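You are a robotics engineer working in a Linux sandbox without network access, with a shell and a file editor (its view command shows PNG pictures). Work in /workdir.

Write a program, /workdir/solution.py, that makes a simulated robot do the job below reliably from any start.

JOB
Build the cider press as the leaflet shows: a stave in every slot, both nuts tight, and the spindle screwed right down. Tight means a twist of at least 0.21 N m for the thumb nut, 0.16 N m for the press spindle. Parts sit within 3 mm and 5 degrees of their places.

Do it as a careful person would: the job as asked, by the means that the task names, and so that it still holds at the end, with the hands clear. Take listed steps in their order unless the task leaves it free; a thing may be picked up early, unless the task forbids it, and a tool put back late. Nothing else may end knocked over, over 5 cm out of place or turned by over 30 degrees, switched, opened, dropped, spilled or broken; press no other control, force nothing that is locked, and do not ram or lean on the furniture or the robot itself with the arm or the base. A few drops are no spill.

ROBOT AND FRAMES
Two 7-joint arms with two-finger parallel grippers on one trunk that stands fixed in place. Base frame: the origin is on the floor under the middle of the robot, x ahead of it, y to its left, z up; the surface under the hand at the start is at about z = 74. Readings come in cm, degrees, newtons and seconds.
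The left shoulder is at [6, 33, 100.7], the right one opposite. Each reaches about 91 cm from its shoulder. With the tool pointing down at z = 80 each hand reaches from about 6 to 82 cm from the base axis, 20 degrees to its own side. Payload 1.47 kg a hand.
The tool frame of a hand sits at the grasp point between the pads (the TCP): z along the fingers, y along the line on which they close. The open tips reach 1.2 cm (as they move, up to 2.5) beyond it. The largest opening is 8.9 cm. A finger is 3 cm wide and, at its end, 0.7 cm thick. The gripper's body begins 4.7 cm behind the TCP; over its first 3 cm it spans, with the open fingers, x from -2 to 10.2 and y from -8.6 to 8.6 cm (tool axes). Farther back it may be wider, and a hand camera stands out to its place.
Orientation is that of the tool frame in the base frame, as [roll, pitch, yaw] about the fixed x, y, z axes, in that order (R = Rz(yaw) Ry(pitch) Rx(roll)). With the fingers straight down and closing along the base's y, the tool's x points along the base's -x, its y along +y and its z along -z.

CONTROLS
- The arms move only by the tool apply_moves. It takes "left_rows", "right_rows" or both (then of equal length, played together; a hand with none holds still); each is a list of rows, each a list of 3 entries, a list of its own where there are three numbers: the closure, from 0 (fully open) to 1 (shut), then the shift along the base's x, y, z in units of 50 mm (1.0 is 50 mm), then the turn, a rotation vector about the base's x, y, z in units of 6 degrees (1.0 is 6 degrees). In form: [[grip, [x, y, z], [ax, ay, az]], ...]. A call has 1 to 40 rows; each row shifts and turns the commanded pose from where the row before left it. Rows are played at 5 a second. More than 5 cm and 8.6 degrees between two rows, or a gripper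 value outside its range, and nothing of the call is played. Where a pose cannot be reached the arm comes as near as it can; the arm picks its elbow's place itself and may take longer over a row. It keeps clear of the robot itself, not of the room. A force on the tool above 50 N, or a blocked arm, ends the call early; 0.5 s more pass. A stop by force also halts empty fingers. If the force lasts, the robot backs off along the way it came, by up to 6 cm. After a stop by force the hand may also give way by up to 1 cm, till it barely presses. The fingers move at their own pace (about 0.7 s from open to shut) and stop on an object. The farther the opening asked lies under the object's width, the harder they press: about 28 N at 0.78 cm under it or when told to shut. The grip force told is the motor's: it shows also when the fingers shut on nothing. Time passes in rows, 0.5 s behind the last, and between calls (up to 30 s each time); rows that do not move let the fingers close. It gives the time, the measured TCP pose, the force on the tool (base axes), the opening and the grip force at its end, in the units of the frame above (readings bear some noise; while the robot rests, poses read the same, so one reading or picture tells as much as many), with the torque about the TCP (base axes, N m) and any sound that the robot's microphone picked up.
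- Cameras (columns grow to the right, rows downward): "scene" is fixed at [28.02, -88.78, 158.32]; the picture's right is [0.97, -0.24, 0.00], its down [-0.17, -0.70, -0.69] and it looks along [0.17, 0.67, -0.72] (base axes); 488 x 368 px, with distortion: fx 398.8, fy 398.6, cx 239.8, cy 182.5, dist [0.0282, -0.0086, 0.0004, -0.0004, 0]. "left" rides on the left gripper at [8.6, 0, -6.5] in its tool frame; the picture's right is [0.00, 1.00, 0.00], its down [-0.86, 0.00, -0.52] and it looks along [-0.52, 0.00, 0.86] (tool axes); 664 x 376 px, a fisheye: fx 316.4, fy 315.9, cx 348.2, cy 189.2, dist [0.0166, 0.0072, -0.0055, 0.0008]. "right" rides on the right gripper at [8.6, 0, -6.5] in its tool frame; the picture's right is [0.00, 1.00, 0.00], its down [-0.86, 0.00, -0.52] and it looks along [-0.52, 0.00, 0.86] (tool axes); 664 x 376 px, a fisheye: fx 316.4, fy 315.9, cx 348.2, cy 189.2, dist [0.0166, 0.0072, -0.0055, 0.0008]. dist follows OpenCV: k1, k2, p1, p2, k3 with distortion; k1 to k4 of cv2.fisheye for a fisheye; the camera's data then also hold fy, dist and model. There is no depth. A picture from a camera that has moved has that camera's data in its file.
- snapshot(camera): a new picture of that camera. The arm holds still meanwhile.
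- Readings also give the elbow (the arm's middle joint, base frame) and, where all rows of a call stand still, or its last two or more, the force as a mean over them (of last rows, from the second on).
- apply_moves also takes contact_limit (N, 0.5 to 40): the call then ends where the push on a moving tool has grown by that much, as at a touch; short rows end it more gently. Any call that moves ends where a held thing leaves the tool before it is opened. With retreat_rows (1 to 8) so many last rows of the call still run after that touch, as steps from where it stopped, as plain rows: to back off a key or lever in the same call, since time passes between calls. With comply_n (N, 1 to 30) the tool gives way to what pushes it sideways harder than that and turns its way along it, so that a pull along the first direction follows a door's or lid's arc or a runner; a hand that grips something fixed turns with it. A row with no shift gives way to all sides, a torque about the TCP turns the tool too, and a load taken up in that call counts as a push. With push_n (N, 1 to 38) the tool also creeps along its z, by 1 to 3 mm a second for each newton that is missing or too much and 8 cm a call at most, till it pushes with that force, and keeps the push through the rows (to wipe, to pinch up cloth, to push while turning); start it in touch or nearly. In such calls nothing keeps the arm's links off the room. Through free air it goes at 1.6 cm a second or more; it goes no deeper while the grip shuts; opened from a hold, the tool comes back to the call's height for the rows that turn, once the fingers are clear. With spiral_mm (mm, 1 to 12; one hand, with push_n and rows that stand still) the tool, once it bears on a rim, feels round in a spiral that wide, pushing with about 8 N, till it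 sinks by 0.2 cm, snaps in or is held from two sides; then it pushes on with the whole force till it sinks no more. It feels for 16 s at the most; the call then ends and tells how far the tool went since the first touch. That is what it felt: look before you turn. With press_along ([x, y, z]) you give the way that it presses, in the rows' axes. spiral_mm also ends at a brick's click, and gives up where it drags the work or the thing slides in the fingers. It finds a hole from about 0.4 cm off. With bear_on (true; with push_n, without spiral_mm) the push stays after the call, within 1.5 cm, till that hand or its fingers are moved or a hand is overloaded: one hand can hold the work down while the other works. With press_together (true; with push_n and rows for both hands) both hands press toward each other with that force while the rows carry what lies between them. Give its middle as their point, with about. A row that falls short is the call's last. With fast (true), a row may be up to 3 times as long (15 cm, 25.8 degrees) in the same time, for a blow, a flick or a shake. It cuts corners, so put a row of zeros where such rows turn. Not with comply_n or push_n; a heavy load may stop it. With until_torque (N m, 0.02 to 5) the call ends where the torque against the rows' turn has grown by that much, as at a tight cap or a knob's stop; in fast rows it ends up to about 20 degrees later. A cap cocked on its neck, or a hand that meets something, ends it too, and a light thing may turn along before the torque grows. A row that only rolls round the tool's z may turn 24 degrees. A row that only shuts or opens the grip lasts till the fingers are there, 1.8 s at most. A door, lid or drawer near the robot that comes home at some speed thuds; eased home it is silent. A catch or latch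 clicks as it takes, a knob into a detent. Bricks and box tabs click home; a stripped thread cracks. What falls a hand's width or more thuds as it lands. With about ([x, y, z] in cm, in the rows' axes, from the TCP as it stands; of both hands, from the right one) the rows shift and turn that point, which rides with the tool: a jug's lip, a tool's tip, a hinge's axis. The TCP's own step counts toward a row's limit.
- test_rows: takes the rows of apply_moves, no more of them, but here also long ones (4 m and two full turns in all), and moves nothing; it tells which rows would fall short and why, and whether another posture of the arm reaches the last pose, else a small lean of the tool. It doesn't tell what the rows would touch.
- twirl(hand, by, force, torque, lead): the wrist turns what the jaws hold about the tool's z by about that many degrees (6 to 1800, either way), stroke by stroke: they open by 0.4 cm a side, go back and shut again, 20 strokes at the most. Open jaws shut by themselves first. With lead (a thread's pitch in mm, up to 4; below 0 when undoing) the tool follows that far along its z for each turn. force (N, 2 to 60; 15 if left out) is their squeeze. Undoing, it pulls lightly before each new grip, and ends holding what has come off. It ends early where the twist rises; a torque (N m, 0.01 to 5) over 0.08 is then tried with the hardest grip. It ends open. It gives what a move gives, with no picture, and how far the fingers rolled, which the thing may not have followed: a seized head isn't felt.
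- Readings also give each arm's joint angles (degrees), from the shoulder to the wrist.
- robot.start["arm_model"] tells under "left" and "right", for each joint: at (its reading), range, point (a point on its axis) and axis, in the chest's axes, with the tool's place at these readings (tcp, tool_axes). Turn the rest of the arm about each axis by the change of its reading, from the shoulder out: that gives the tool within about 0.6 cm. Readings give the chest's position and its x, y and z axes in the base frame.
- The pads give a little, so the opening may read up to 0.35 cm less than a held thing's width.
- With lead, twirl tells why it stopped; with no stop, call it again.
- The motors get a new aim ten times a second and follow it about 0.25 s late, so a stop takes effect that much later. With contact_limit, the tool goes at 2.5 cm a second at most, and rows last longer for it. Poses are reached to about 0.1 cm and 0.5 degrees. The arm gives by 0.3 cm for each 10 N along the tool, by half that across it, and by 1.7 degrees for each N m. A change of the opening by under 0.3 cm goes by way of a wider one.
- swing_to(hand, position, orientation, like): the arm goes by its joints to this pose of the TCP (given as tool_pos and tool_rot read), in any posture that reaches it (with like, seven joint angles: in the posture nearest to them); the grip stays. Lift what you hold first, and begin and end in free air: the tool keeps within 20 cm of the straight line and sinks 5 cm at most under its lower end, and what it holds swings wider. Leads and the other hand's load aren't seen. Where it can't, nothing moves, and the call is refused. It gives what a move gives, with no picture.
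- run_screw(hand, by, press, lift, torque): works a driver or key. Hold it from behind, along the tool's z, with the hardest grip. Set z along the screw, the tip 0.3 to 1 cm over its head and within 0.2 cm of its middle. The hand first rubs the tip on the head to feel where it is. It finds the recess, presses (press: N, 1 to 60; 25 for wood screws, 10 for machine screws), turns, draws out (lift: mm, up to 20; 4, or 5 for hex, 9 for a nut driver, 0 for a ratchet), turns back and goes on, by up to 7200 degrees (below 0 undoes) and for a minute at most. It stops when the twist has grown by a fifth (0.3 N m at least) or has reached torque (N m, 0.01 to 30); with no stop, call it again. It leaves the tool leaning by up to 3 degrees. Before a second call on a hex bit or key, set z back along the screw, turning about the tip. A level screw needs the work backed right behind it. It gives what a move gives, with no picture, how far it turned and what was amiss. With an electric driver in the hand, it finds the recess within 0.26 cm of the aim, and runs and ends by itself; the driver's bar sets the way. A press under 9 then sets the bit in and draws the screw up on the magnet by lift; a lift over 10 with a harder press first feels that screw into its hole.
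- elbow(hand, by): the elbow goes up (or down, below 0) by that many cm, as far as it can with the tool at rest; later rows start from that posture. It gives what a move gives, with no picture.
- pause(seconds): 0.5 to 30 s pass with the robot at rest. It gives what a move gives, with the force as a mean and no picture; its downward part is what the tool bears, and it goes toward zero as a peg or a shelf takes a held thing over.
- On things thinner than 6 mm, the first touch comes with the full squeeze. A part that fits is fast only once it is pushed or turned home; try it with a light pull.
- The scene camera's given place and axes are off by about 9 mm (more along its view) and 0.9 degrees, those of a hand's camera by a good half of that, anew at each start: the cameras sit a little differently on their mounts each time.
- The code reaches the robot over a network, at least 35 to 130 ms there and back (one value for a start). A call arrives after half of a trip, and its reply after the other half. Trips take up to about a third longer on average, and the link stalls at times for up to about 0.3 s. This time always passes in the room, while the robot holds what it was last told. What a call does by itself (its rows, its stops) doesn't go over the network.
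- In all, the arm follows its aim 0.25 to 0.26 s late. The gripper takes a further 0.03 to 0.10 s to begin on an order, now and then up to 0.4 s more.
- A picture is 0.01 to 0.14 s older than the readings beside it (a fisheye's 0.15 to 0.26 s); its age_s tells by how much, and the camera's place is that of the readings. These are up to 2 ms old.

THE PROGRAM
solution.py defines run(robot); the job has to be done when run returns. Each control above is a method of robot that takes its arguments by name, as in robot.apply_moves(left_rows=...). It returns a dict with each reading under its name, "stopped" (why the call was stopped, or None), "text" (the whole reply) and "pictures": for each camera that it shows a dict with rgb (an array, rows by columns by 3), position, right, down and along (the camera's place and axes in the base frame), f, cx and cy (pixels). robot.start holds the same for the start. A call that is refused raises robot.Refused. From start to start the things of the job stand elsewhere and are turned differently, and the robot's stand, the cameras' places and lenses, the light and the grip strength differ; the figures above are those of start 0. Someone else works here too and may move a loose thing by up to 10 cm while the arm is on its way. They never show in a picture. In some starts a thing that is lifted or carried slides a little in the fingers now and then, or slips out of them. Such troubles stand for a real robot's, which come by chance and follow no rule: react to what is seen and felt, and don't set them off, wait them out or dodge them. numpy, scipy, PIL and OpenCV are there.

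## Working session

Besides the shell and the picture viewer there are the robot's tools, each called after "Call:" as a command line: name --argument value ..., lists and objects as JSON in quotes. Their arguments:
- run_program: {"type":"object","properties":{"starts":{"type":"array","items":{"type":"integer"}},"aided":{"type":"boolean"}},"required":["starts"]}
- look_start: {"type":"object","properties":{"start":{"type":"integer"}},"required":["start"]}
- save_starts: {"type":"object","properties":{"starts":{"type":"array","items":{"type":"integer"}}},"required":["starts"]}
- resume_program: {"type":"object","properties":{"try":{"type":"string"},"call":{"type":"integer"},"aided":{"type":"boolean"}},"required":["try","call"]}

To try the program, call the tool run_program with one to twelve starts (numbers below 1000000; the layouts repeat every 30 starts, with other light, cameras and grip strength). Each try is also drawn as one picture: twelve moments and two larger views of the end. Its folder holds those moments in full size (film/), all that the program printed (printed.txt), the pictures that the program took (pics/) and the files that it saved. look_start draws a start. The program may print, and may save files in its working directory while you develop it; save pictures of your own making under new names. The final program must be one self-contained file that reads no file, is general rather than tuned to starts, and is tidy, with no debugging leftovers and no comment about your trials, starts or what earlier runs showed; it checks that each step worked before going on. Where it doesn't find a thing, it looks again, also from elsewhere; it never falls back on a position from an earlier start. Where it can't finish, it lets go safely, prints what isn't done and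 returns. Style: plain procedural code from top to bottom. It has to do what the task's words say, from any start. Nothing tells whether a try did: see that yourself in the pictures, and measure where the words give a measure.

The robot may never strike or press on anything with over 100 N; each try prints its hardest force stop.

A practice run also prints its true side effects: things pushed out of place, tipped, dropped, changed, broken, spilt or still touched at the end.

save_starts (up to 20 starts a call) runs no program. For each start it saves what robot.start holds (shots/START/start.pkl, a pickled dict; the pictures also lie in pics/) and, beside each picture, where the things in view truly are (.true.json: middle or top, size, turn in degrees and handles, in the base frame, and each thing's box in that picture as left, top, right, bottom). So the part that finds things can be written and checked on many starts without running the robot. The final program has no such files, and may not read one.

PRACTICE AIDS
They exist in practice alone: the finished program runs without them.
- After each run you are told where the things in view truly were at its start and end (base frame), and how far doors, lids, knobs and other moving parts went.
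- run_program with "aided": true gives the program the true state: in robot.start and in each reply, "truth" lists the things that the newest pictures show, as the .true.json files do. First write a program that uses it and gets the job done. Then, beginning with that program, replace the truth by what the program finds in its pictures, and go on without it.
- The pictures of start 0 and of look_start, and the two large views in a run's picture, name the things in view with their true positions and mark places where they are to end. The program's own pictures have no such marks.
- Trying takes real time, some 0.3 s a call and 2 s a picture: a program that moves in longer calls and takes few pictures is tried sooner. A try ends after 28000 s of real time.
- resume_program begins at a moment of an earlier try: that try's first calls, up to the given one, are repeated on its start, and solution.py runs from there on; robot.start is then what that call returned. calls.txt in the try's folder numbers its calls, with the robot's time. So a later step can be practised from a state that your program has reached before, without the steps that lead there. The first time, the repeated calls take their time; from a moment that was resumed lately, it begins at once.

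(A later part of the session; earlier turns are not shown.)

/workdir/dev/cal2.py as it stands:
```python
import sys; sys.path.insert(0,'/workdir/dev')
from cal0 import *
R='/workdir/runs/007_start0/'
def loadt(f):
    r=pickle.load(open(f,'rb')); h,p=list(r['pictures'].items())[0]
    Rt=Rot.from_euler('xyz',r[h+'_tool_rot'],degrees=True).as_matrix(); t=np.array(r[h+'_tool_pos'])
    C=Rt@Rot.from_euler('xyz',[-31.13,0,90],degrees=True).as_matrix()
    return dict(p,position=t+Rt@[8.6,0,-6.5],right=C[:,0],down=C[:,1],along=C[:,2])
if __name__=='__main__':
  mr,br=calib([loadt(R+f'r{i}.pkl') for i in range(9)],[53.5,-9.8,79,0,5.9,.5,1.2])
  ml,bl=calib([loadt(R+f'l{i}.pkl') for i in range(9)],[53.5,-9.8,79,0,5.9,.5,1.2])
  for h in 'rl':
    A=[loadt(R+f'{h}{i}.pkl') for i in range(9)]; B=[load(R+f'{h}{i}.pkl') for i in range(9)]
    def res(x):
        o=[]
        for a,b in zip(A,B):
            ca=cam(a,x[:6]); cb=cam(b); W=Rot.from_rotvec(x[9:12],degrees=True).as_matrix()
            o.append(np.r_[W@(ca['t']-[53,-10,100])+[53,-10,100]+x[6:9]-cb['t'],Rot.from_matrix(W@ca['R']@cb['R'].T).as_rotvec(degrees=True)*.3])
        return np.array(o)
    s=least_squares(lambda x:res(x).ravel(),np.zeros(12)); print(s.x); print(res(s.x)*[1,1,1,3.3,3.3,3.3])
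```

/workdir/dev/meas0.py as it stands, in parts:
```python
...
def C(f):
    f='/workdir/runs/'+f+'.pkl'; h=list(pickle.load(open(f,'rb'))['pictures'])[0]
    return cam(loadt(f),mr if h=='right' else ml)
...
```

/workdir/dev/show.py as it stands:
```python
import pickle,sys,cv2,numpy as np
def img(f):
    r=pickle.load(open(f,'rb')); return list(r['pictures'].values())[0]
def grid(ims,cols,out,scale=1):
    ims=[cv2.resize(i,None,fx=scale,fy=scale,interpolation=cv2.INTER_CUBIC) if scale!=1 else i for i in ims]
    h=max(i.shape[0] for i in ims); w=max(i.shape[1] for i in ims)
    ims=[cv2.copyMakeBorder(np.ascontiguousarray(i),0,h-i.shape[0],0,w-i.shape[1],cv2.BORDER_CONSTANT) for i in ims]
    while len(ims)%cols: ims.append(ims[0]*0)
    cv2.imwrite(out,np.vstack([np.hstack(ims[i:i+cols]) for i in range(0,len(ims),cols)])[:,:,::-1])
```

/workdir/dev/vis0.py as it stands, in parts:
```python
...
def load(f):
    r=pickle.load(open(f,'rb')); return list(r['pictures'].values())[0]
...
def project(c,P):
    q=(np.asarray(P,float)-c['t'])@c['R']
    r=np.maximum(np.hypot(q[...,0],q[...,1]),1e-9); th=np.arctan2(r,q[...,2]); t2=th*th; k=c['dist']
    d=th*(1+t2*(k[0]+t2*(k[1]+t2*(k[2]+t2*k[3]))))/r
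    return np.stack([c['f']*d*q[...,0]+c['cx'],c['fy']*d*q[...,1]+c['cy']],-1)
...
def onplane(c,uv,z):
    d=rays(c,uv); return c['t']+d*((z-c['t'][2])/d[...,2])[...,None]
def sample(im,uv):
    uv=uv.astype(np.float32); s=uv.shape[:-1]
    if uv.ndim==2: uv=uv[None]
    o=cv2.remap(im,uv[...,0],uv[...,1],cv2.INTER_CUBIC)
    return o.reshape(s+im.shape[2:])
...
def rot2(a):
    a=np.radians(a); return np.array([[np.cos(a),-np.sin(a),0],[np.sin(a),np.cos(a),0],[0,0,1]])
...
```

View /workdir/view/a.png

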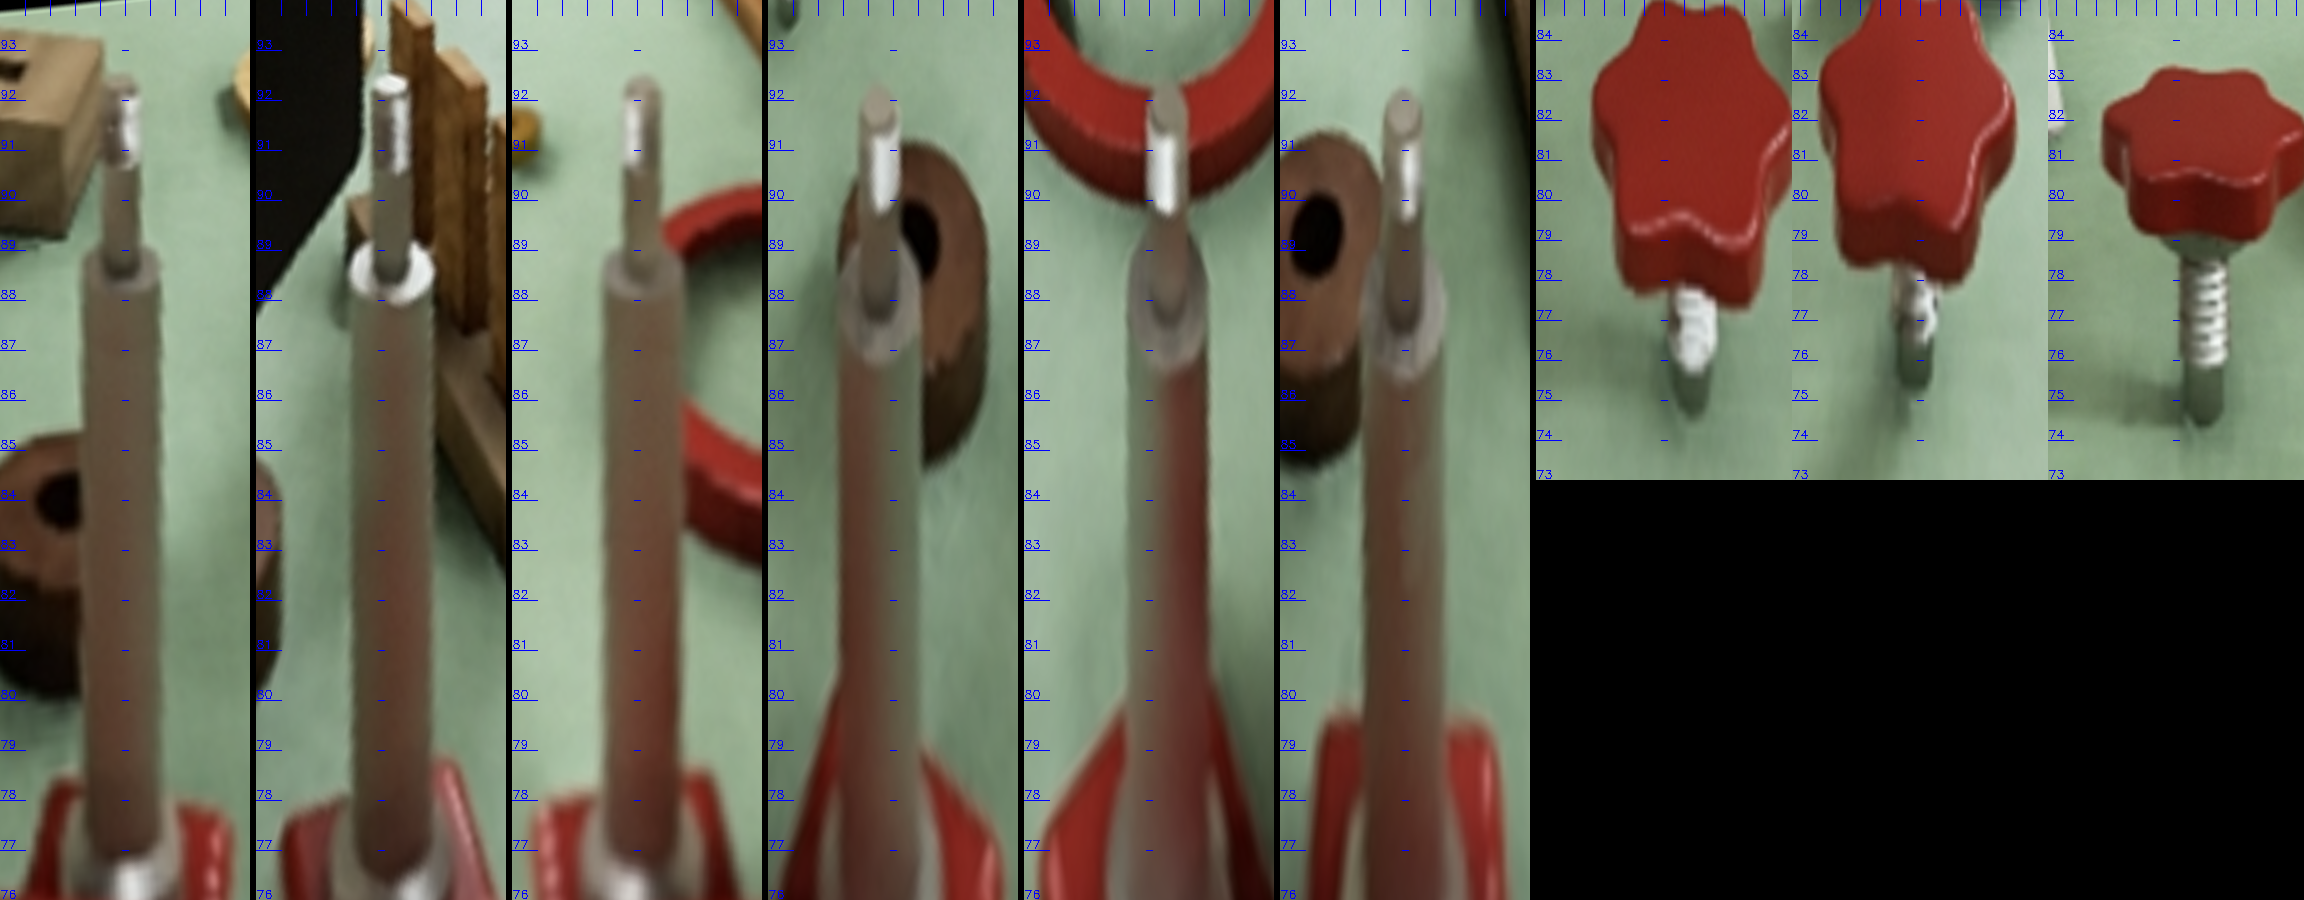

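```bash
cd /workdir; cat > dev/fit0.py <<'E'
import sys; sys.path.insert(0,'/workdir/dev')
from meas0 import *
def circle(x,y,z,r,n=48,cam=None,half=0,lim=0.0):
    a=np.arange(n)*2*np.pi/n; N=np.stack([np.cos(a),np.sin(a),0*a],1); P=[x,y,z]+r*N; T=np.cross([0,0,1],N)
    w=np.ones(n)
    if half:
        d=cam['t'][:2]-[x,y]; d/=np.linalg.norm(d); w=(half*(N[:,:2]@d)>lim)*1.
    return P,T,w
def walls(x,y,z0,z1,r,cam,n=10):
    d=cam['t'][:2]-[x,y]; L=np.linalg.norm(d); a=np.arctan2(d[1],d[0]); b=np.arccos(min(r/L,1))
    P=np.array([[x+r*np.cos(a+s*b),y+r*np.sin(a+s*b),z] for s in(-1,1) for z in np.linspace(z0,z1,n)])
    return P,np.tile([0,0,1.],(2*n,1)),np.ones(2*n)
def line(a,b,n=8):
    a=np.array(a,float);b=np.array(b,float); t=(np.arange(n)[:,None]+.5)/n
    return a+(b-a)*t,np.tile((b-a)/np.linalg.norm(b-a),(n,1)),np.ones(n)
def join(l): return [np.concatenate(x) for x in zip(*l)]
def peaks(im,uv,nrm,reach):
    s=np.arange(-reach-1,reach+1.01,0.25)
    pr=sample(im,uv[:,None]+nrm[:,None]*s[:,None])
    g=np.linalg.norm(ndimage.gaussian_filter1d(pr,2.5,axis=1,order=1,mode='nearest')*4,axis=2)
    pk=np.zeros_like(g); pk[:,1:-1]=g[:,1:-1]*((g[:,1:-1]>=g[:,2:])&(g[:,1:-1]>=g[:,:-2]))
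    i=(pk*np.exp(-.5*(s/reach)**2))[:,4:-4].argmax(1)+4; k=np.arange(len(uv))
    a,b,c=g[k,i-1],g[k,i],g[k,i+1]
    return s[i]+0.25*np.clip((a-c)/(2*(a-2*b+c)-1e-9),-1,1),pk[k,i]
def fit(cams,model,x,reach=(6,4,3,2,1.5),name=None,sc=3):
    x=np.array(x,float)
    for r in reach:
        obs=[]
        for c in cams:
            P,T,w=model(x,c); uv=project(c,P); t=project(c,P+T*.01)-uv; n=np.stack([t[:,1],-t[:,0]],1); n/=np.linalg.norm(n,axis=1)[:,None]
            off,g=peaks(c['rgb'].astype(np.float32),uv,n,r); obs.append((uv+n*off[:,None],n,(g>8)&(w>0)))
        def res(y): return np.concatenate([(((project(c,model(y,c)[0])-e)*n).sum(1))[ok] for c,(e,n,ok) in zip(cams,obs)]+[(y-x)*.1])
        s=least_squares(res,x,loss='cauchy',f_scale=max(.3,r/6)); x=s.x
    print(name,x,'med',np.median(abs(s.fun)).round(2),len(s.fun))
    ims=[]
    for c in cams:
        P,T,w=model(x,c); uv=project(c,P[w>0]); m=np.clip(uv.mean(0),[75,75],[589,301]).astype(int)-75
        im=cv2.resize(c['rgb'][m[1]:m[1]+150,m[0]:m[0]+150],None,fx=sc,fy=sc,interpolation=cv2.INTER_CUBIC)
        for p in (uv-m+.5)*sc-.5: cv2.circle(im,tuple(np.round(p).astype(int)),1,(0,0,255),-1)
        ims.append(im)
    return x,ims
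if __name__=='__main__':
    out=[]
    K=lambda *l:[C('008_start0/'+n) for n in l]
    cs=[C('007_start0/'+n) for n in('r0','r1','r2','r3','r4','r5','r8','l1','l2','l3','l5')]
    for y in(-21.4,1.4):
        x,im=fit(cs,lambda x,c:join([walls(x[0],x[1],78,87,x[2],c),walls(x[0],x[1],89.3,91.3,x[3],c,5),circle(x[0],x[1],x[4],x[2],24,c,1,.3),circle(x[0],x[1],x[5],x[3],16,c,-1,.3)]),[53.5,y,.8,.4,88.3,92],(4,3,2,1.5),'post')
    out+=im[2:4]
    x,im=fit(K('p0','p1','p2'),lambda x,c:join([circle(x[0],x[1],x[2],x[3]),circle(x[0],x[1],74,x[3],48,c,1,.6),walls(x[0],x[1],75.5,79.5,x[4],c),circle(x[0],x[1],x[5],x[4],16,c,-1,.3)]),[49.9,-54,75,5.25,.75,80],(3,2,1.5),'plate'); out+=im[1:]
    x,im=fit(K('t0','t1','t2'),lambda x,c:join([circle(x[0],x[1],x[2],x[3],32,c,-1,.2),circle(x[0],x[1],74,x[4],32,c,1,.2),walls(x[0],x[1],74.3,76.3,x[4],c,4)]),[34.8,-35.8,77,1.8,1.9],(3,2,1.5),'thrust'); out+=im[1:]
    x,im=fit(K('r0','s0','s1','s2'),lambda x,c:join([circle(x[0],x[1],x[2],x[3],32),circle(x[0],x[1],x[2],x[4],16)]),[56.7,-28.3,77,2.4,.85],(3,2,1.5),'spacer'); out+=im[2:]
    x,im=fit(K('o0','o1','o2'),lambda x,c:join([circle(x[0],x[1],x[2],x[3],48,c,-1,-.2),circle(x[0],x[1],x[2],x[4],48,c,1,-.2)]),[62.3,14.9,76.1,7.3,5.6],(4,3,2,1.5),'hoop')
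    def knob(x,c):
        a=np.arange(48)*np.pi/24; r=x[3]+x[4]*np.cos(6*a); dr=-6*x[4]*np.sin(6*a); a=a+np.radians(x[5])
        N=np.stack([np.cos(a),np.sin(a),0*a],1); T=np.cross([0,0,1],N)*r[:,None]+N*dr[:,None]; d=c['t'][:2]-x[:2]; d/=np.linalg.norm(d)
        return join([(x[:3]+N*r[:,None],T,(N[:,:2]@d<.1)*1.),([x[0],x[1],x[6]]+N*r[:,None],T,(N[:,:2]@d>.6)*1.)])
    x,im=fit(K('s0','s1','s2'),knob,[65.2,-32.7,81,2.3,.17,0,79.5],(6,4,3,2,1.5),'knob'); out+=im[1:]
    x,im=fit(K('s2'),lambda y,c:join([walls(x[0],x[1],76,77.5,y[0],c),walls(x[0],x[1],74.5,75.3,y[1],c),circle(x[0],x[1],y[2],y[1],16,c,1,.6)]),[.6,.5,74],(3,2,1.5),'shaft'); 
    grid(out,5,'/workdir/view/a.png',.8)
E
python3 dev/fit0.py
```

```text
post [ 53.544 -21.287   0.842   0.252  88.736  91.855] med 0.65 231
post [53.523  1.339  0.67   0.427 88.208 92.073] med 0.66 189
plate [ 49.908 -54.01   75.434   5.202   0.783  79.948] med 0.18 256
thrust [ 34.809 -35.824  76.696   1.816   1.849] med 0.32 113
spacer [ 56.702 -28.282  76.982   2.402   0.886] med 0.33 191
hoop [62.328 14.99  76.014  7.19   5.614] med 0.22 169
knob [ 65.158 -33.178  81.67    2.469   0.166  -5.539  79.496] med 0.24 72
shaft [ 0.606  0.532 74.285] med 0.14 47
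```

View /workdir/view/a.png

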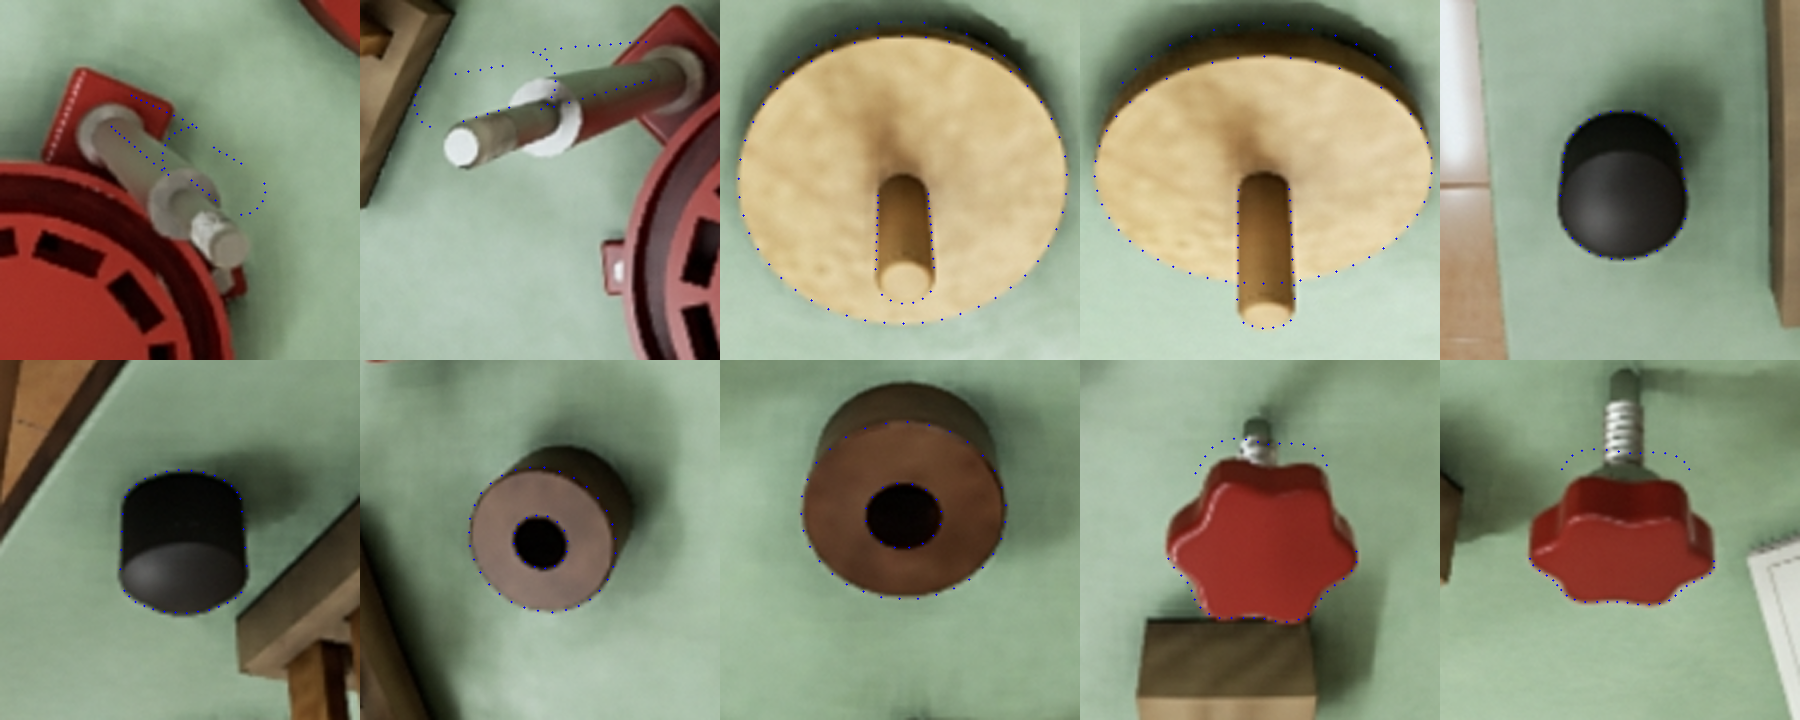

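```bash
cd /workdir; cat > dev/fit1.py <<'E'
import sys; sys.path.insert(0,'/workdir/dev')
from fit0 import *
out=[]
K=lambda *l:[C('008_start0/'+n) for n in l]
cs=[C('007_start0/'+n) for n in('r0','r1','r2','r3','r4','r5','r8','l1','l2','l3','l5')]
for y in(-20.2,.2):
    x,im=fit(cs,lambda x,c:join([walls(x[0],x[1],78,87,x[2],c),walls(x[0],x[1],89.8,92,x[3],c,5),circle(x[0],x[1],x[4],x[2],24,c,1,.3),circle(x[0],x[1],x[5],x[3],16,c,-1,.3)]),[53.5,y,.8,.4,89,92.8],(5,4,3,2,1.5),'post')
out+=im[2:3]
def knob(x,c):
    a=np.arange(48)*np.pi/24; r=x[3]+x[4]*np.cos(6*a); dr=-6*x[4]*np.sin(6*a); a=a+np.radians(x[5])
    N=np.stack([np.cos(a),np.sin(a),0*a],1); T=np.cross([0,0,1],N)*r[:,None]+N*dr[:,None]; d=c['t'][:2]-x[:2]; d/=np.linalg.norm(d)
    return join([(x[:3]+N*r[:,None],T,(N[:,:2]@d<.1)*1.),([x[0],x[1],x[6]]+N*r[:,None],T,(N[:,:2]@d>.6)*1.)])
x,im=fit(K('s0','s1','s2'),knob,[65.16,-33.18,81.7,2.47,.17,-5,80.3],(4,3,2,1.5),'knob'); out+=im[2:]
L=lambda *l:[cam(load(f'/workdir/runs/006_start0/{n}.pkl'),[-0.268,0.383,-0.106,-0.312,-0.166,0.034]) for n in l]
for n in('m0','m1'):
  c=(K('m0')+L('m1'))[n=='m1']
  if n=='m1': print(onplane(c,np.array([[140/2+110,(993-640)/2+20],[775/2+110,(961-640)/2+20],[441/2+110,(986-640)/2+20]]),76.2))
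def beam(x,c):
    R=rot2(x[2]); o=np.array([x[0],x[1],0]); f=lambda a,b,z:o+R@[a,b,z]; hl,hw,z=x[3:6]
    s=np.sign((c['t']-o)@R[:,1])
    return join([line(f(-hl,hw,z),f(-3,hw,z)),line(f(3,hw,z),f(hl,hw,z)),line(f(-hl,-hw,z),f(-3,-hw,z)),line(f(3,-hw,z),f(hl,-hw,z)),line(f(hl,-hw,z),f(hl,hw,z),4),line(f(-hl,-hw,z),f(-hl,hw,z),4),
      circle(*f(x[6],0,z),x[7],12),circle(*f(-x[6],0,z),x[7],12),circle(*f(0,0,x[8]),x[9],16),circle(*f(0,0,x[8]),x[10],16,c,-1,-.3),line(f(-hl,s*hw,74),f(hl,s*hw,74))])
c=L('m1')[0]; q=onplane(c,np.array([[180,196.5],[497.5,180.5]]),76.2); m=q.mean(0); a=np.degrees(np.arctan2(*(q[1]-q[0])[1::-1]))
x,im=fit(K('m0')+L('m1','m0'),beam,[m[0],m[1],a,12,1.8,76.2,10.2,.45,76.6,.7,1.5],(8,6,4,3,2,1.5),'beam'); out+=im[:2]
for p in([45.9,32.9],[52.5,28.9]):
    x,im=fit(L('n0','n1','o0')+K('o0','o1','o2'),lambda x,c:join([circle(*x[:3],x[3],24,c,-1,-.1),circle(*x[:3],x[4],12),circle(x[0],x[1],74,x[3],24,c,1,.5)]),p+[75.3,1.6,.4],(8,6,4,3,2,1.5),'nut'); out+=im[:1]
def rack(x,c):
    R=rot2(x[2]); o=np.array([x[0],x[1],0]); l=[]
    for i in(-1,0,1):
        for j in(-1,1):
            f=lambda a,b:o+R@[i*x[3]+a*x[5],j*x[4]+b*x[6],x[7]]
            l+=[line(f(-.8,s),f(.8,s),4) for s in(-1,1)]+[line(f(s,-.6),f(s,.6),2) for s in(-1,1)]
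    return join(l)
x,im=fit(K('r0','r1','r2'),rack,[44.18,-33.97,-83,4,2.9,1.2,.5,84.6],(3,2,1.5),'rack'); out+=im
grid(out,5,'/workdir/view/a.png',.8)
E
python3 dev/fit1.py
```

```text
post [ 53.493 -20.413   0.786   0.363  89.036  92.618] med 0.33 452
post [53.527  0.38   0.782  0.382 89.041 92.592] med 0.31 419
knob [ 65.183 -33.217  81.68    2.384   0.243  -5.394  80.406] med 0.18 127
[[68.066 29.22  76.2  ]
 [66.821 49.883 76.2  ]
 [67.787 39.46  76.2  ]]
beam [67.768 39.466 93.505 12.439  1.843 75.817 10.623  0.463 76.275  0.757  1.611] med 0.18 247
nut [46.448 32.811 75.581  1.419  0.368] med 0.67 190
nut [52.943 28.789 75.59   1.373  0.365] med 0.52 169
rack [ 44.132 -33.968 -83.192   3.989   2.893   1.157   0.437  84.625] med 0.2 223
```

View /workdir/view/a.png

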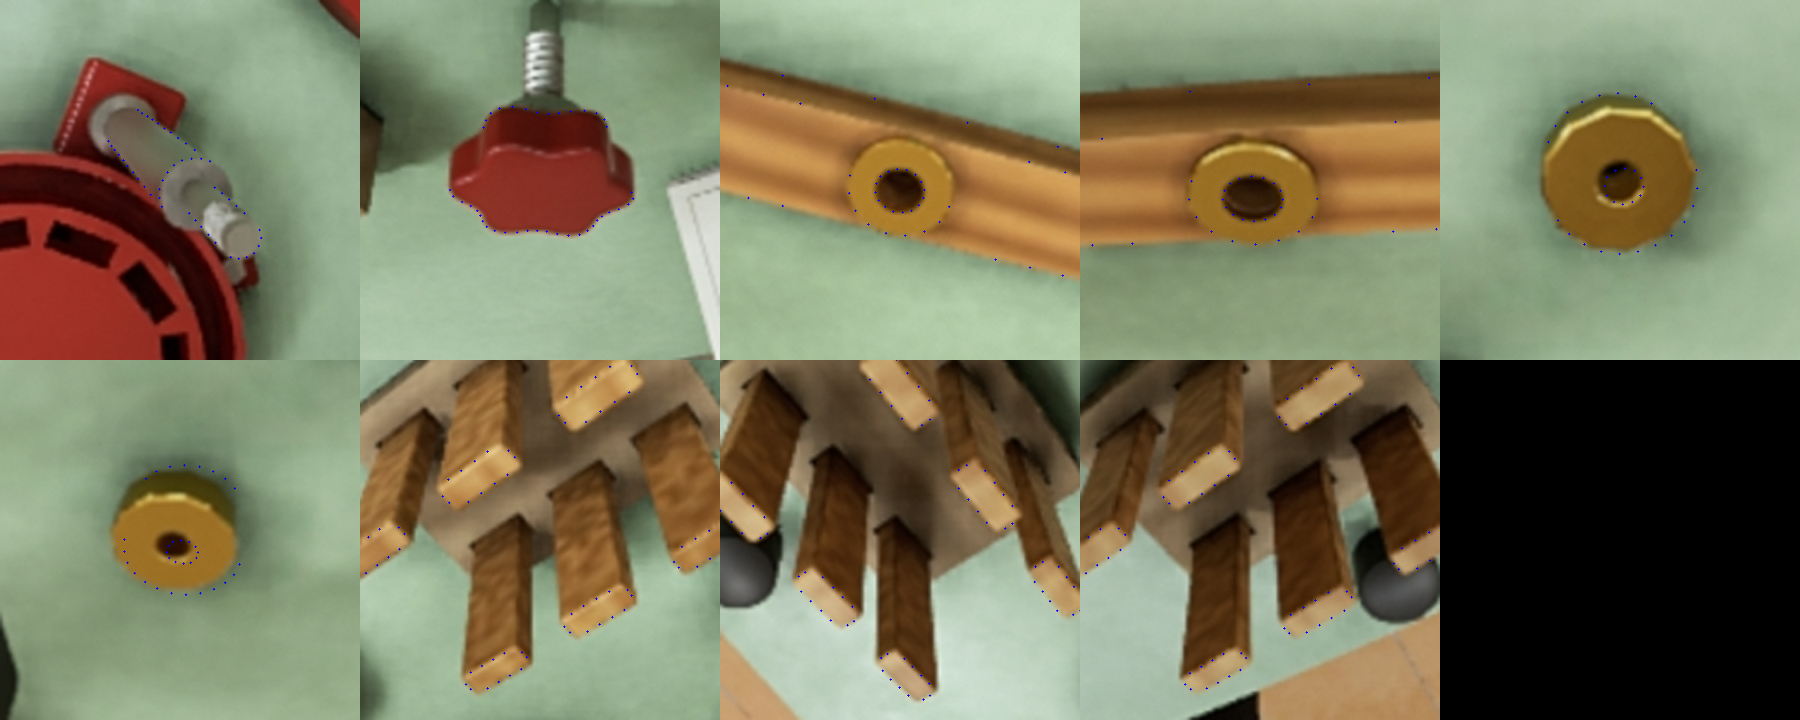

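```bash
cd /workdir
cat > dev/base1.py <<'E'
import numpy as np, cv2, pickle
from scipy.spatial.transform import Rotation as Rot
np.set_printoptions(precision=2,suppress=True,linewidth=200)
S = {'r': {}, 'grip': {'left': 0., 'right': 0.}}
SIDE = {'left': 1, 'right': -1}
UP = np.array([0, 0, 1.])
def call(name, **kw):
    r = getattr(S['robot'], name)(**kw); S['r'].update(r); return r
def pose(hand):
    r = S['r']
    return np.array(r[hand+'_tool_pos'], float), Rot.from_euler('xyz', r[hand+'_tool_rot'], degrees=True).as_matrix()
def turn(v): return Rot.from_rotvec(v, degrees=True).as_matrix()
def frame(yaw, pitch=0.): return turn([0,0,yaw]) @ turn([0,-pitch,0]) @ np.diag([-1., 1, -1])
def split(R):
    ax = np.cross(-UP, R[:,2]); s = np.linalg.norm(ax)
    lean = ax/max(s,1e-9)*np.degrees(np.arctan2(s, -R[2,2]))
    y = (turn(-lean) @ R)[:,1]
    return lean, np.degrees(np.arctan2(-y[0], y[1]))
def azimuth(hand, p): return np.degrees(np.arctan2(p[1]-33*SIDE[hand], p[0]-6))
def rows_to(hand, p1, R1, step=4.):
    p0, R0 = pose(hand); s = SIDE[hand]
    l0, y0 = split(R0); l1, y1 = split(R1)
    u0 = s*(y0-azimuth(hand,p0)); y0 += s*360*round((S['r'][hand+'_joint angles'][6]+180-u0)/360)
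    y1 = azimuth(hand,p1)+s*((s*(y1-azimuth(hand,p1)))%360)
    n = int(max(1, np.ceil(np.linalg.norm(p1-p0)/step), np.ceil(np.hypot(y1-y0, np.linalg.norm(l1-l0))/8)))
    Rs = [turn(l0+(l1-l0)*i/n) @ frame(y0+(y1-y0)*i/n) for i in range(n+1)]
    return [[S['grip'][hand], ((p1-p0)/n/5).tolist(), (Rot.from_matrix(b@a.T).as_rotvec(degrees=True)/6).tolist()] for a,b in zip(Rs,Rs[1:])]
def still(hand,n): return [[S['grip'][hand],[0,0,0],[0,0,0]]]*n
def st(hand, tag):
    r=S['r']; print(tag, r[hand+'_tool_pos'], r[hand+'_tool_rot'], 'F',r[hand+'_force'], 'T',r[hand+'_torque'], 'w',r[hand+'_gripper_width'], r[hand+'_gripper_force'], r['stopped'] or '', [l for l in r['text'].split('\n') if 'sound' in l or 'heard' in l])
def move(hand, p, R=None, step=4., tail=0, **kw):
    R = pose(hand)[1] if R is None else R
    rows = rows_to(hand, np.array(p,float), R, step)+still(hand,tail)
    for i in range(0, len(rows), 40):
        r = call('apply_moves', **{hand+'_rows': rows[i:i+40]}, **kw)
        if r['stopped']: break
    return r
def grip(hand, w):
    S['grip'][hand] = float(np.clip(1-w/8.9,0,1)); return call('apply_moves', **{hand+'_rows': still(hand,3)})
def snap(hand, name=None):
    r = call('snapshot', camera=hand)
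    if name: pickle.dump(dict(S['r']), open(name+'.pkl', 'wb'))
    return r['pictures'][hand]
def fine(hand, p, R, tip=0., tol=0.04):
    p=np.array(p,float); k=np.array([0,0,tip])
    for i in range(4):
        t,Rm=pose(hand); e=p+R@k-(t+Rm@k); w=Rot.from_matrix(R@Rm.T).as_rotvec(degrees=True)
        if np.hypot(*e[:2])<tol and np.linalg.norm(w)<.45: break
        if np.linalg.norm(w)>.45: move(hand,p,R,tail=1)
        else: move(hand,t+e,Rm,tail=1)
    t,Rm=pose(hand); print('   fine',i,p+R@k-(t+Rm@k),Rot.from_matrix(R@Rm.T).as_rotvec(degrees=True))
def tipz(w): return 1.2+5.5*np.sqrt(1-((w/2-0.9)/5.5)**2)-4.2
def up(hand,z): p,R=pose(hand); move(hand,[p[0],p[1],z],R)
def pick(hand,xy,ztip,yaw,w,wopen,name,zs=100,pitch=0):
    R=frame(yaw,pitch); p=np.array([xy[0],xy[1],ztip])-R[:,2]*tipz(w)
    grip(hand,wopen); move(hand,[p[0],p[1],zs],R); move(hand,p+UP*8,R,tail=3)
    if name: snap(hand,name+'_hover')
    move(hand,p+UP*1,R); fine(hand,p+UP*1,R); move(hand,p,R,step=.5,contact_limit=6); fine(hand,p,R,tol=.06); st(hand,'at')
    t=pose(hand)[0]; grip(hand,0); st(hand,'gripped')
    move(hand,p+UP*4,R,step=1); move(hand,[p[0],p[1],zs],R,tail=3); st(hand,'lifted')
    if name: snap(hand,name+'_held')
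    return p[2]
def put(hand,xy,zt,zend,yaw,tip,wopen,name,zs=100,pitch=0,lim=6):
    R=frame(yaw,pitch); p=np.array([xy[0],xy[1],zt])
    move(hand,[p[0],p[1],zs],R); move(hand,p+UP*.3,R,step=2); fine(hand,p+UP*.3,R,tip)
    if name: call('pause',seconds=.5); snap(hand,name+'_over')
    t,Rm=pose(hand); move(hand,[t[0],t[1],zend],Rm,step=.25,contact_limit=lim); st(hand,'down')
    grip(hand,wopen); st(hand,'open'); up(hand,pose(hand)[0][2]+8); call('pause',seconds=.5)
    if name: snap(hand,name+'_after')
    up(hand,zs)
E
cat dev/base1.py > solution.py; cat >> solution.py <<'E'
def run(robot):
    S['robot'] = robot; S['r'].update(robot.start)
    move('left',[30,42,108],frame(60))
    h='right'; B=np.array([53.5,-10.])
    z=pick(h,[49.91,-54.01],77.3,-90,1.6,5,'plate',102)
    put(h,B,z+4.8+.2,z+4.8-.5,0,5,5,'plate',102)
    z=pick(h,[56.7,-28.28],74.8,-200,4.8,7.5,'spacer',102)
    put(h,B,z+10.8+.2,z+6.3-.5,0,3,7,'spacer',102)
    z=pick(h,[34.81,-35.82],74.8,-45,3.8,6.5,'thrust',102)
    put(h,B,z+10.8+.2,z+9.3-.5,0,3,6,'thrust',102)
    for h,ctr,a,slots in (('right',[44.15,-33.97],-83,[0,-30,-60,-90,-120,-150]),('left',[42.6,14.43],-78,[30,60,90,120,150,180])):
        for k,sl in enumerate(slots):
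            xy=np.array(ctr)+(turn([0,0,a])@[(k%3-1)*4,(k//3*2-1)*2.9,0])[:2]
            nm=('st%d'%sl) if k in (0,3) else None
            z=pick(h,xy,82.7,a if h=='right' else a+180,1,3,nm,104)
            yaw=sl+90
            if not 25<(SIDE[h]*(yaw-azimuth(h,B)))%360<205: yaw+=180
            put(h,B+6*np.array([np.cos(np.radians(sl)),np.sin(np.radians(sl))]),z+3.8+.2,z,yaw,10,2,nm,104)
        move(h,[30,42*SIDE[h],108],frame(60*SIDE[h]))
E
```

```text
(no output)
```

Call:
run_program --starts '[0]'

```text
start 0: the program ran to its end; ended at 489 s after 349 calls; force stops 0; side effects: none; picture: runs/009_start0/film.png
truly, at the start (base frame, cm): oak stave middle [38.9, 17.7, 79.8], turned -78.0 degrees; oak stave middle [39.8, 13.8, 79.8], turned -78.0 degrees; oak stave middle [40.6, 9.9, 79.8], turned -78.0 degrees; oak stave middle [44.6, 19.0, 79.8], turned -78.0 degrees; oak stave middle [45.4, 15.1, 79.8], turned -78.0 degrees; oak stave middle [46.3, 11.1, 79.8], turned -78.0 degrees; oak stave middle [40.8, -30.4, 79.8], turned -83.0 degrees; oak stave middle [41.3, -34.3, 79.8], turned -83.0 degrees; oak stave middle [41.8, -38.3, 79.8], turned -83.0 degrees; oak stave middle [46.6, -29.6, 79.8], turned -83.0 degrees; oak stave middle [47.1, -33.6, 79.8], turned -83.0 degrees; oak stave middle [47.5, -37.6, 79.8], turned -83.0 degrees; pressing plate middle [49.9, -54.0, 77.0], turned -99.0 degrees; spacer block middle [56.7, -28.3, 75.5], turned 168.0 degrees; iron thrust block middle [34.8, -35.8, 75.6], turned -171.0 degrees; basket hoop middle [62.3, 14.9, 75.0], turned -119.0 degrees
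truly, at the end (base frame, cm): oak stave middle [58.7, -7.0, 81.8], turned -60.0 degrees; oak stave middle [56.5, -4.8, 81.8], turned -30.0 degrees; oak stave middle [53.5, -4.0, 81.8], turned 180.0 degrees; oak stave middle [50.5, -4.8, 81.8], turned -150.0 degrees; oak stave middle [48.3, -7.0, 81.8], turned -120.0 degrees; oak stave middle [47.5, -10.0, 81.8], turned -90.0 degrees; oak stave middle [59.5, -10.0, 81.8], turned -90.0 degrees; oak stave middle [58.7, -13.0, 81.8], turned -120.0 degrees; oak stave middle [56.5, -15.2, 81.8], turned -150.0 degrees; oak stave middle [53.5, -16.0, 81.8], turned 0.0 degrees; oak stave middle [50.5, -15.2, 81.8], turned -30.0 degrees; oak stave middle [48.3, -13.0, 81.8], turned -60.0 degrees; pressing plate middle [53.5, -10.0, 81.8], turned -10.0 degrees; spacer block middle [53.5, -10.0, 81.7], turned 8.0 degrees; iron thrust block middle [53.6, -10.0, 84.8], turned -120.0 degrees; basket hoop middle [62.3, 14.9, 75.0], turned -119.0 degrees
e 3 [-0.07 -0.04 -0.  ] [ 0.  -0.   0.1]
   fine 0 [ 0.   -0.02 -0.09] [-0.08 -0.12 -0.4 ]
at [44.6, 18.97, 85.28] [179.9, 0.1, -77.6] F [-0.4, 0.9, 0.3] T [-0.01, -0.01, -0.01] w 3.01 0.0  []
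gripped [44.6, 18.98, 85.28] [179.9, 0.1, -77.6] F [-0.2, -0.2, 0.0] T [-0.01, 0.04, 0.02] w 1.03 27.7  []
lifted [44.77, 18.76, 103.79] [-179.9, 0.0, -78.1] F [-0.3, 0.3, 0.2] T [-0.01, 0.01, -0.01] w 1.03 28.1  []
   fine 3 [ 0.06 -0.06 -0.  ] [-0.14  0.04  0.1 ]
down [50.52, -4.76, 87.27] [179.9, 0.1, -150.1] F [0.7, 0.0, 0.0] T [-0.09, 0.0, -0.04] w 1.03 28.2 stopped in row 11 (left hand): the force on the tool changed by as much as was asked; the commanded pose now lies on the row's line, as far along as the tool got []
open [50.52, -4.76, 87.28] [-180.0, 0.1, -150.1] F [-0.3, -0.5, 0.5] T [0.0, 0.0, -0.01] w 2.0 0.1  []
   fine 0 [-0.    0.03  0.15] [ 0.12 -0.08  0.2 ]
   fine 1 [-0.    0.   -0.03] [ 0.12 -0.08 -0.2 ]
at [45.44, 15.03, 85.22] [179.9, -0.1, -77.8] F [-0.2, 0.6, 0.2] T [-0.05, -0.02, -0.02] w 2.98 0.1  []
gripped [45.44, 15.04, 85.21] [179.9, -0.1, -77.8] F [0.2, 0.7, 0.4] T [-0.02, 0.03, -0.06] w 0.98 28.0  []
lifted [45.27, 14.94, 103.93] [-179.8, 0.2, -78.3] F [0.0, -0.3, -0.5] T [-0.05, 0.03, 0.0] w 0.98 28.2  []
   fine 2 [ 0.   -0.02 -0.09] [ 0.01  0.22 -0.1 ]
down [48.26, -6.98, 87.19] [-179.7, 0.1, -119.9] F [0.5, -0.4, 0.5] T [-0.02, -0.03, 0.02] w 0.98 27.3 stopped in row 13 (left hand): the force on the tool changed by as much as was asked; the commanded pose now lies on the row's line, as far along as the tool got []
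open [48.15, -6.96, 87.23] [-179.8, 0.1, -119.9] F [0.1, 0.0, -1.4] T [0.01, -0.02, 0.01] w 2.01 0.0  []
   fine 3 [-0.07  0.02  0.08] [ 0.12 -0.08  0.  ]
   fine 1 [-0.01  0.02 -0.08] [ 0.12 -0.08  0.  ]
at [46.28, 11.1, 85.27] [179.9, -0.1, -78.0] F [0.1, -0.5, -0.2] T [-0.04, -0.02, 0.02] w 3.02 0.0  []
gripped [46.28, 11.1, 85.26] [179.8, -0.1, -78.0] F [0.0, -0.2, 0.0] T [0.02, -0.01, -0.01] w 1.0 28.0  []
lifted [46.35, 11.02, 103.97] [179.8, -0.2, -78.1] F [0.1, 1.1, -0.9] T [0.02, 0.0, -0.03] w 1.0 28.1  []
   fine 3 [ 0.01 -0.01 -0.  ] [0.  0.  0.1]
down [47.47, -10.08, 87.55] [-180.0, 0.0, -90.1] F [1.0, 1.8, 0.3] T [0.04, -0.03, -0.01] w 1.0 27.7 stopped in row 11 (left hand): the force on the tool changed by as much as was asked; the commanded pose now lies on the row's line, as far along as the tool got []
open [47.38, -10.05, 87.58] [-180.0, 0.0, -90.1] F [-0.6, -0.6, 0.2] T [0.02, 0.0, 0.01] w 1.98 0.0  []
```

```bash
cd /workdir; grep -v fine runs/009_start0/printed.txt | cut -c1-150 | grep -E '^(down|gripped)' | head -30 | sed 's/stopped in row/row/' | cut -c1-135; python3 -c "
import sys; sys.path.insert(0,'dev')
from show import *
R='runs/009_start0/'
grid([img(R+f'{n}_{k}.pkl')['rgb'][30:376,190:510] for n in ('plate','spacer','thrust','st-90') for k in ('hover','held','over','after')],4,'view/a.png',1.25)
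"
```

```text
gripped [49.89, -54.03, 79.77] [179.7, -0.1, 90.3] F [0.8, -0.2, 0.6] T [-0.03, 0.05, -0.01] w 1.59 27.8  []
down [53.59, -10.1, 84.56] [179.9, 0.1, 179.7] F [0.0, -0.5, -0.5] T [0.0, 0.03, 0.01] w 1.59 27.8 row 5 (right hand): the force on the
gripped [56.66, -28.2, 77.1] [179.7, -0.1, -20.1] F [-0.4, 0.5, 0.8] T [0.01, -0.02, 0.0] w 4.77 27.9  []
down [53.48, -9.96, 83.32] [-179.9, 0.0, 180.0] F [-0.1, -0.3, -1.1] T [0.01, -0.02, 0.02] w 4.77 27.3 row 23 (right hand): the force o
gripped [34.83, -35.79, 77.27] [-180.0, -0.1, 134.6] F [-1.4, -0.2, 0.4] T [0.02, -0.02, -0.01] w 3.78 28.5  []
down [53.54, -10.03, 86.55] [179.9, 0.0, 179.7] F [0.1, -0.2, -1.7] T [0.01, -0.03, 0.01] w 3.78 27.8 row 11 (right hand): the force on
gripped [40.79, -30.4, 85.19] [-180.0, 0.1, 97.1] F [0.4, 0.2, 0.1] T [0.0, -0.04, 0.0] w 1.01 27.7  []
down [59.5, -10.09, 87.2] [179.9, -0.1, 90.0] F [1.6, 0.3, 0.3] T [-0.02, -0.04, 0.02] w 1.01 27.8 row 12 (right hand): the force on th
gripped [41.28, -34.37, 85.11] [180.0, -0.2, 96.9] F [0.0, -0.7, 0.3] T [-0.03, -0.03, -0.01] w 0.99 28.6  []
down [58.69, -12.99, 87.13] [179.7, 0.1, 60.3] F [-0.4, 0.0, 0.6] T [0.0, 0.01, 0.01] w 0.99 28.0 row 13 (right hand): the force on the
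gripped [41.69, -38.32, 85.21] [180.0, 0.0, 96.9] F [0.0, 0.3, 0.2] T [0.02, -0.02, 0.02] w 0.99 28.0  []
down [56.46, -15.19, 87.21] [179.8, 0.1, 30.0] F [0.6, -0.8, 0.2] T [-0.02, 0.02, 0.01] w 0.99 28.1 row 13 (right hand): the force on t
gripped [46.58, -29.65, 85.18] [179.8, -0.1, 96.9] F [-1.0, -0.3, -0.1] T [-0.03, -0.01, 0.0] w 1.03 28.0  []
down [53.48, -15.97, 89.29] [-179.8, 0.4, 179.8] F [0.7, 0.3, 1.5] T [-0.03, 0.0, 0.02] w 1.03 27.8 row 4 (right hand): the force on th
gripped [47.04, -33.58, 85.2] [-179.9, 0.0, 96.9] F [-0.2, 0.1, 0.4] T [0.01, -0.03, 0.01] w 1.02 27.9  []
down [50.4, -15.19, 87.2] [179.9, 0.2, 150.0] F [0.9, -0.2, 0.4] T [0.01, -0.04, -0.02] w 1.02 28.2 row 12 (right hand): the force on t
gripped [47.54, -37.57, 85.12] [-179.9, 0.1, 97.0] F [-0.2, 0.1, -0.1] T [0.0, 0.0, -0.01] w 1.0 27.6  []
down [48.39, -13.01, 87.13] [-179.8, -0.1, 120.3] F [1.0, -0.3, 0.5] T [-0.03, -0.07, 0.01] w 1.0 28.0 row 13 (right hand): the force o
gripped [38.97, 17.79, 85.18] [-180.0, 0.2, -78.0] F [0.0, 0.5, -0.3] T [0.01, -0.04, 0.01] w 0.99 27.9  []
down [58.69, -6.97, 87.18] [179.7, 0.1, -59.9] F [-0.1, 0.8, 0.4] T [0.06, 0.0, -0.01] w 0.99 28.1 row 13 (left hand): the force on the
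gripped [39.78, 13.81, 85.19] [179.9, 0.1, -77.9] F [-0.2, 0.0, -0.1] T [0.04, 0.0, 0.03] w 1.0 27.9  []
down [56.48, -4.85, 87.15] [179.9, 0.0, -30.0] F [-0.8, 0.5, 0.8] T [0.03, -0.03, -0.01] w 1.0 27.5 row 13 (left hand): the force on th
gripped [40.58, 9.87, 85.16] [179.9, 0.2, -78.3] F [-0.3, 0.1, -0.1] T [-0.01, -0.01, 0.01] w 0.99 27.6  []
down [53.47, -4.02, 89.28] [179.9, 0.3, 179.8] F [0.0, -0.3, 0.2] T [0.03, -0.04, 0.03] w 0.99 27.3 row 4 (left hand): the force on the
gripped [44.6, 18.98, 85.28] [179.9, 0.1, -77.6] F [-0.2, -0.2, 0.0] T [-0.01, 0.04, 0.02] w 1.03 27.7  []
down [50.52, -4.76, 87.27] [179.9, 0.1, -150.1] F [0.7, 0.0, 0.0] T [-0.09, 0.0, -0.04] w 1.03 28.2 row 11 (left hand): the force on th
gripped [45.44, 15.04, 85.21] [179.9, -0.1, -77.8] F [0.2, 0.7, 0.4] T [-0.02, 0.03, -0.06] w 0.98 28.0  []
down [48.26, -6.98, 87.19] [-179.7, 0.1, -119.9] F [0.5, -0.4, 0.5] T [-0.02, -0.03, 0.02] w 0.98 27.3 row 13 (left hand): the force on
gripped [46.28, 11.1, 85.26] [179.8, -0.1, -78.0] F [0.0, -0.2, 0.0] T [0.02, -0.01, -0.01] w 1.0 28.0  []
down [47.47, -10.08, 87.55] [-180.0, 0.0, -90.1] F [1.0, 1.8, 0.3] T [0.04, -0.03, -0.01] w 1.0 27.7 row 11 (left hand): the force on t
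```

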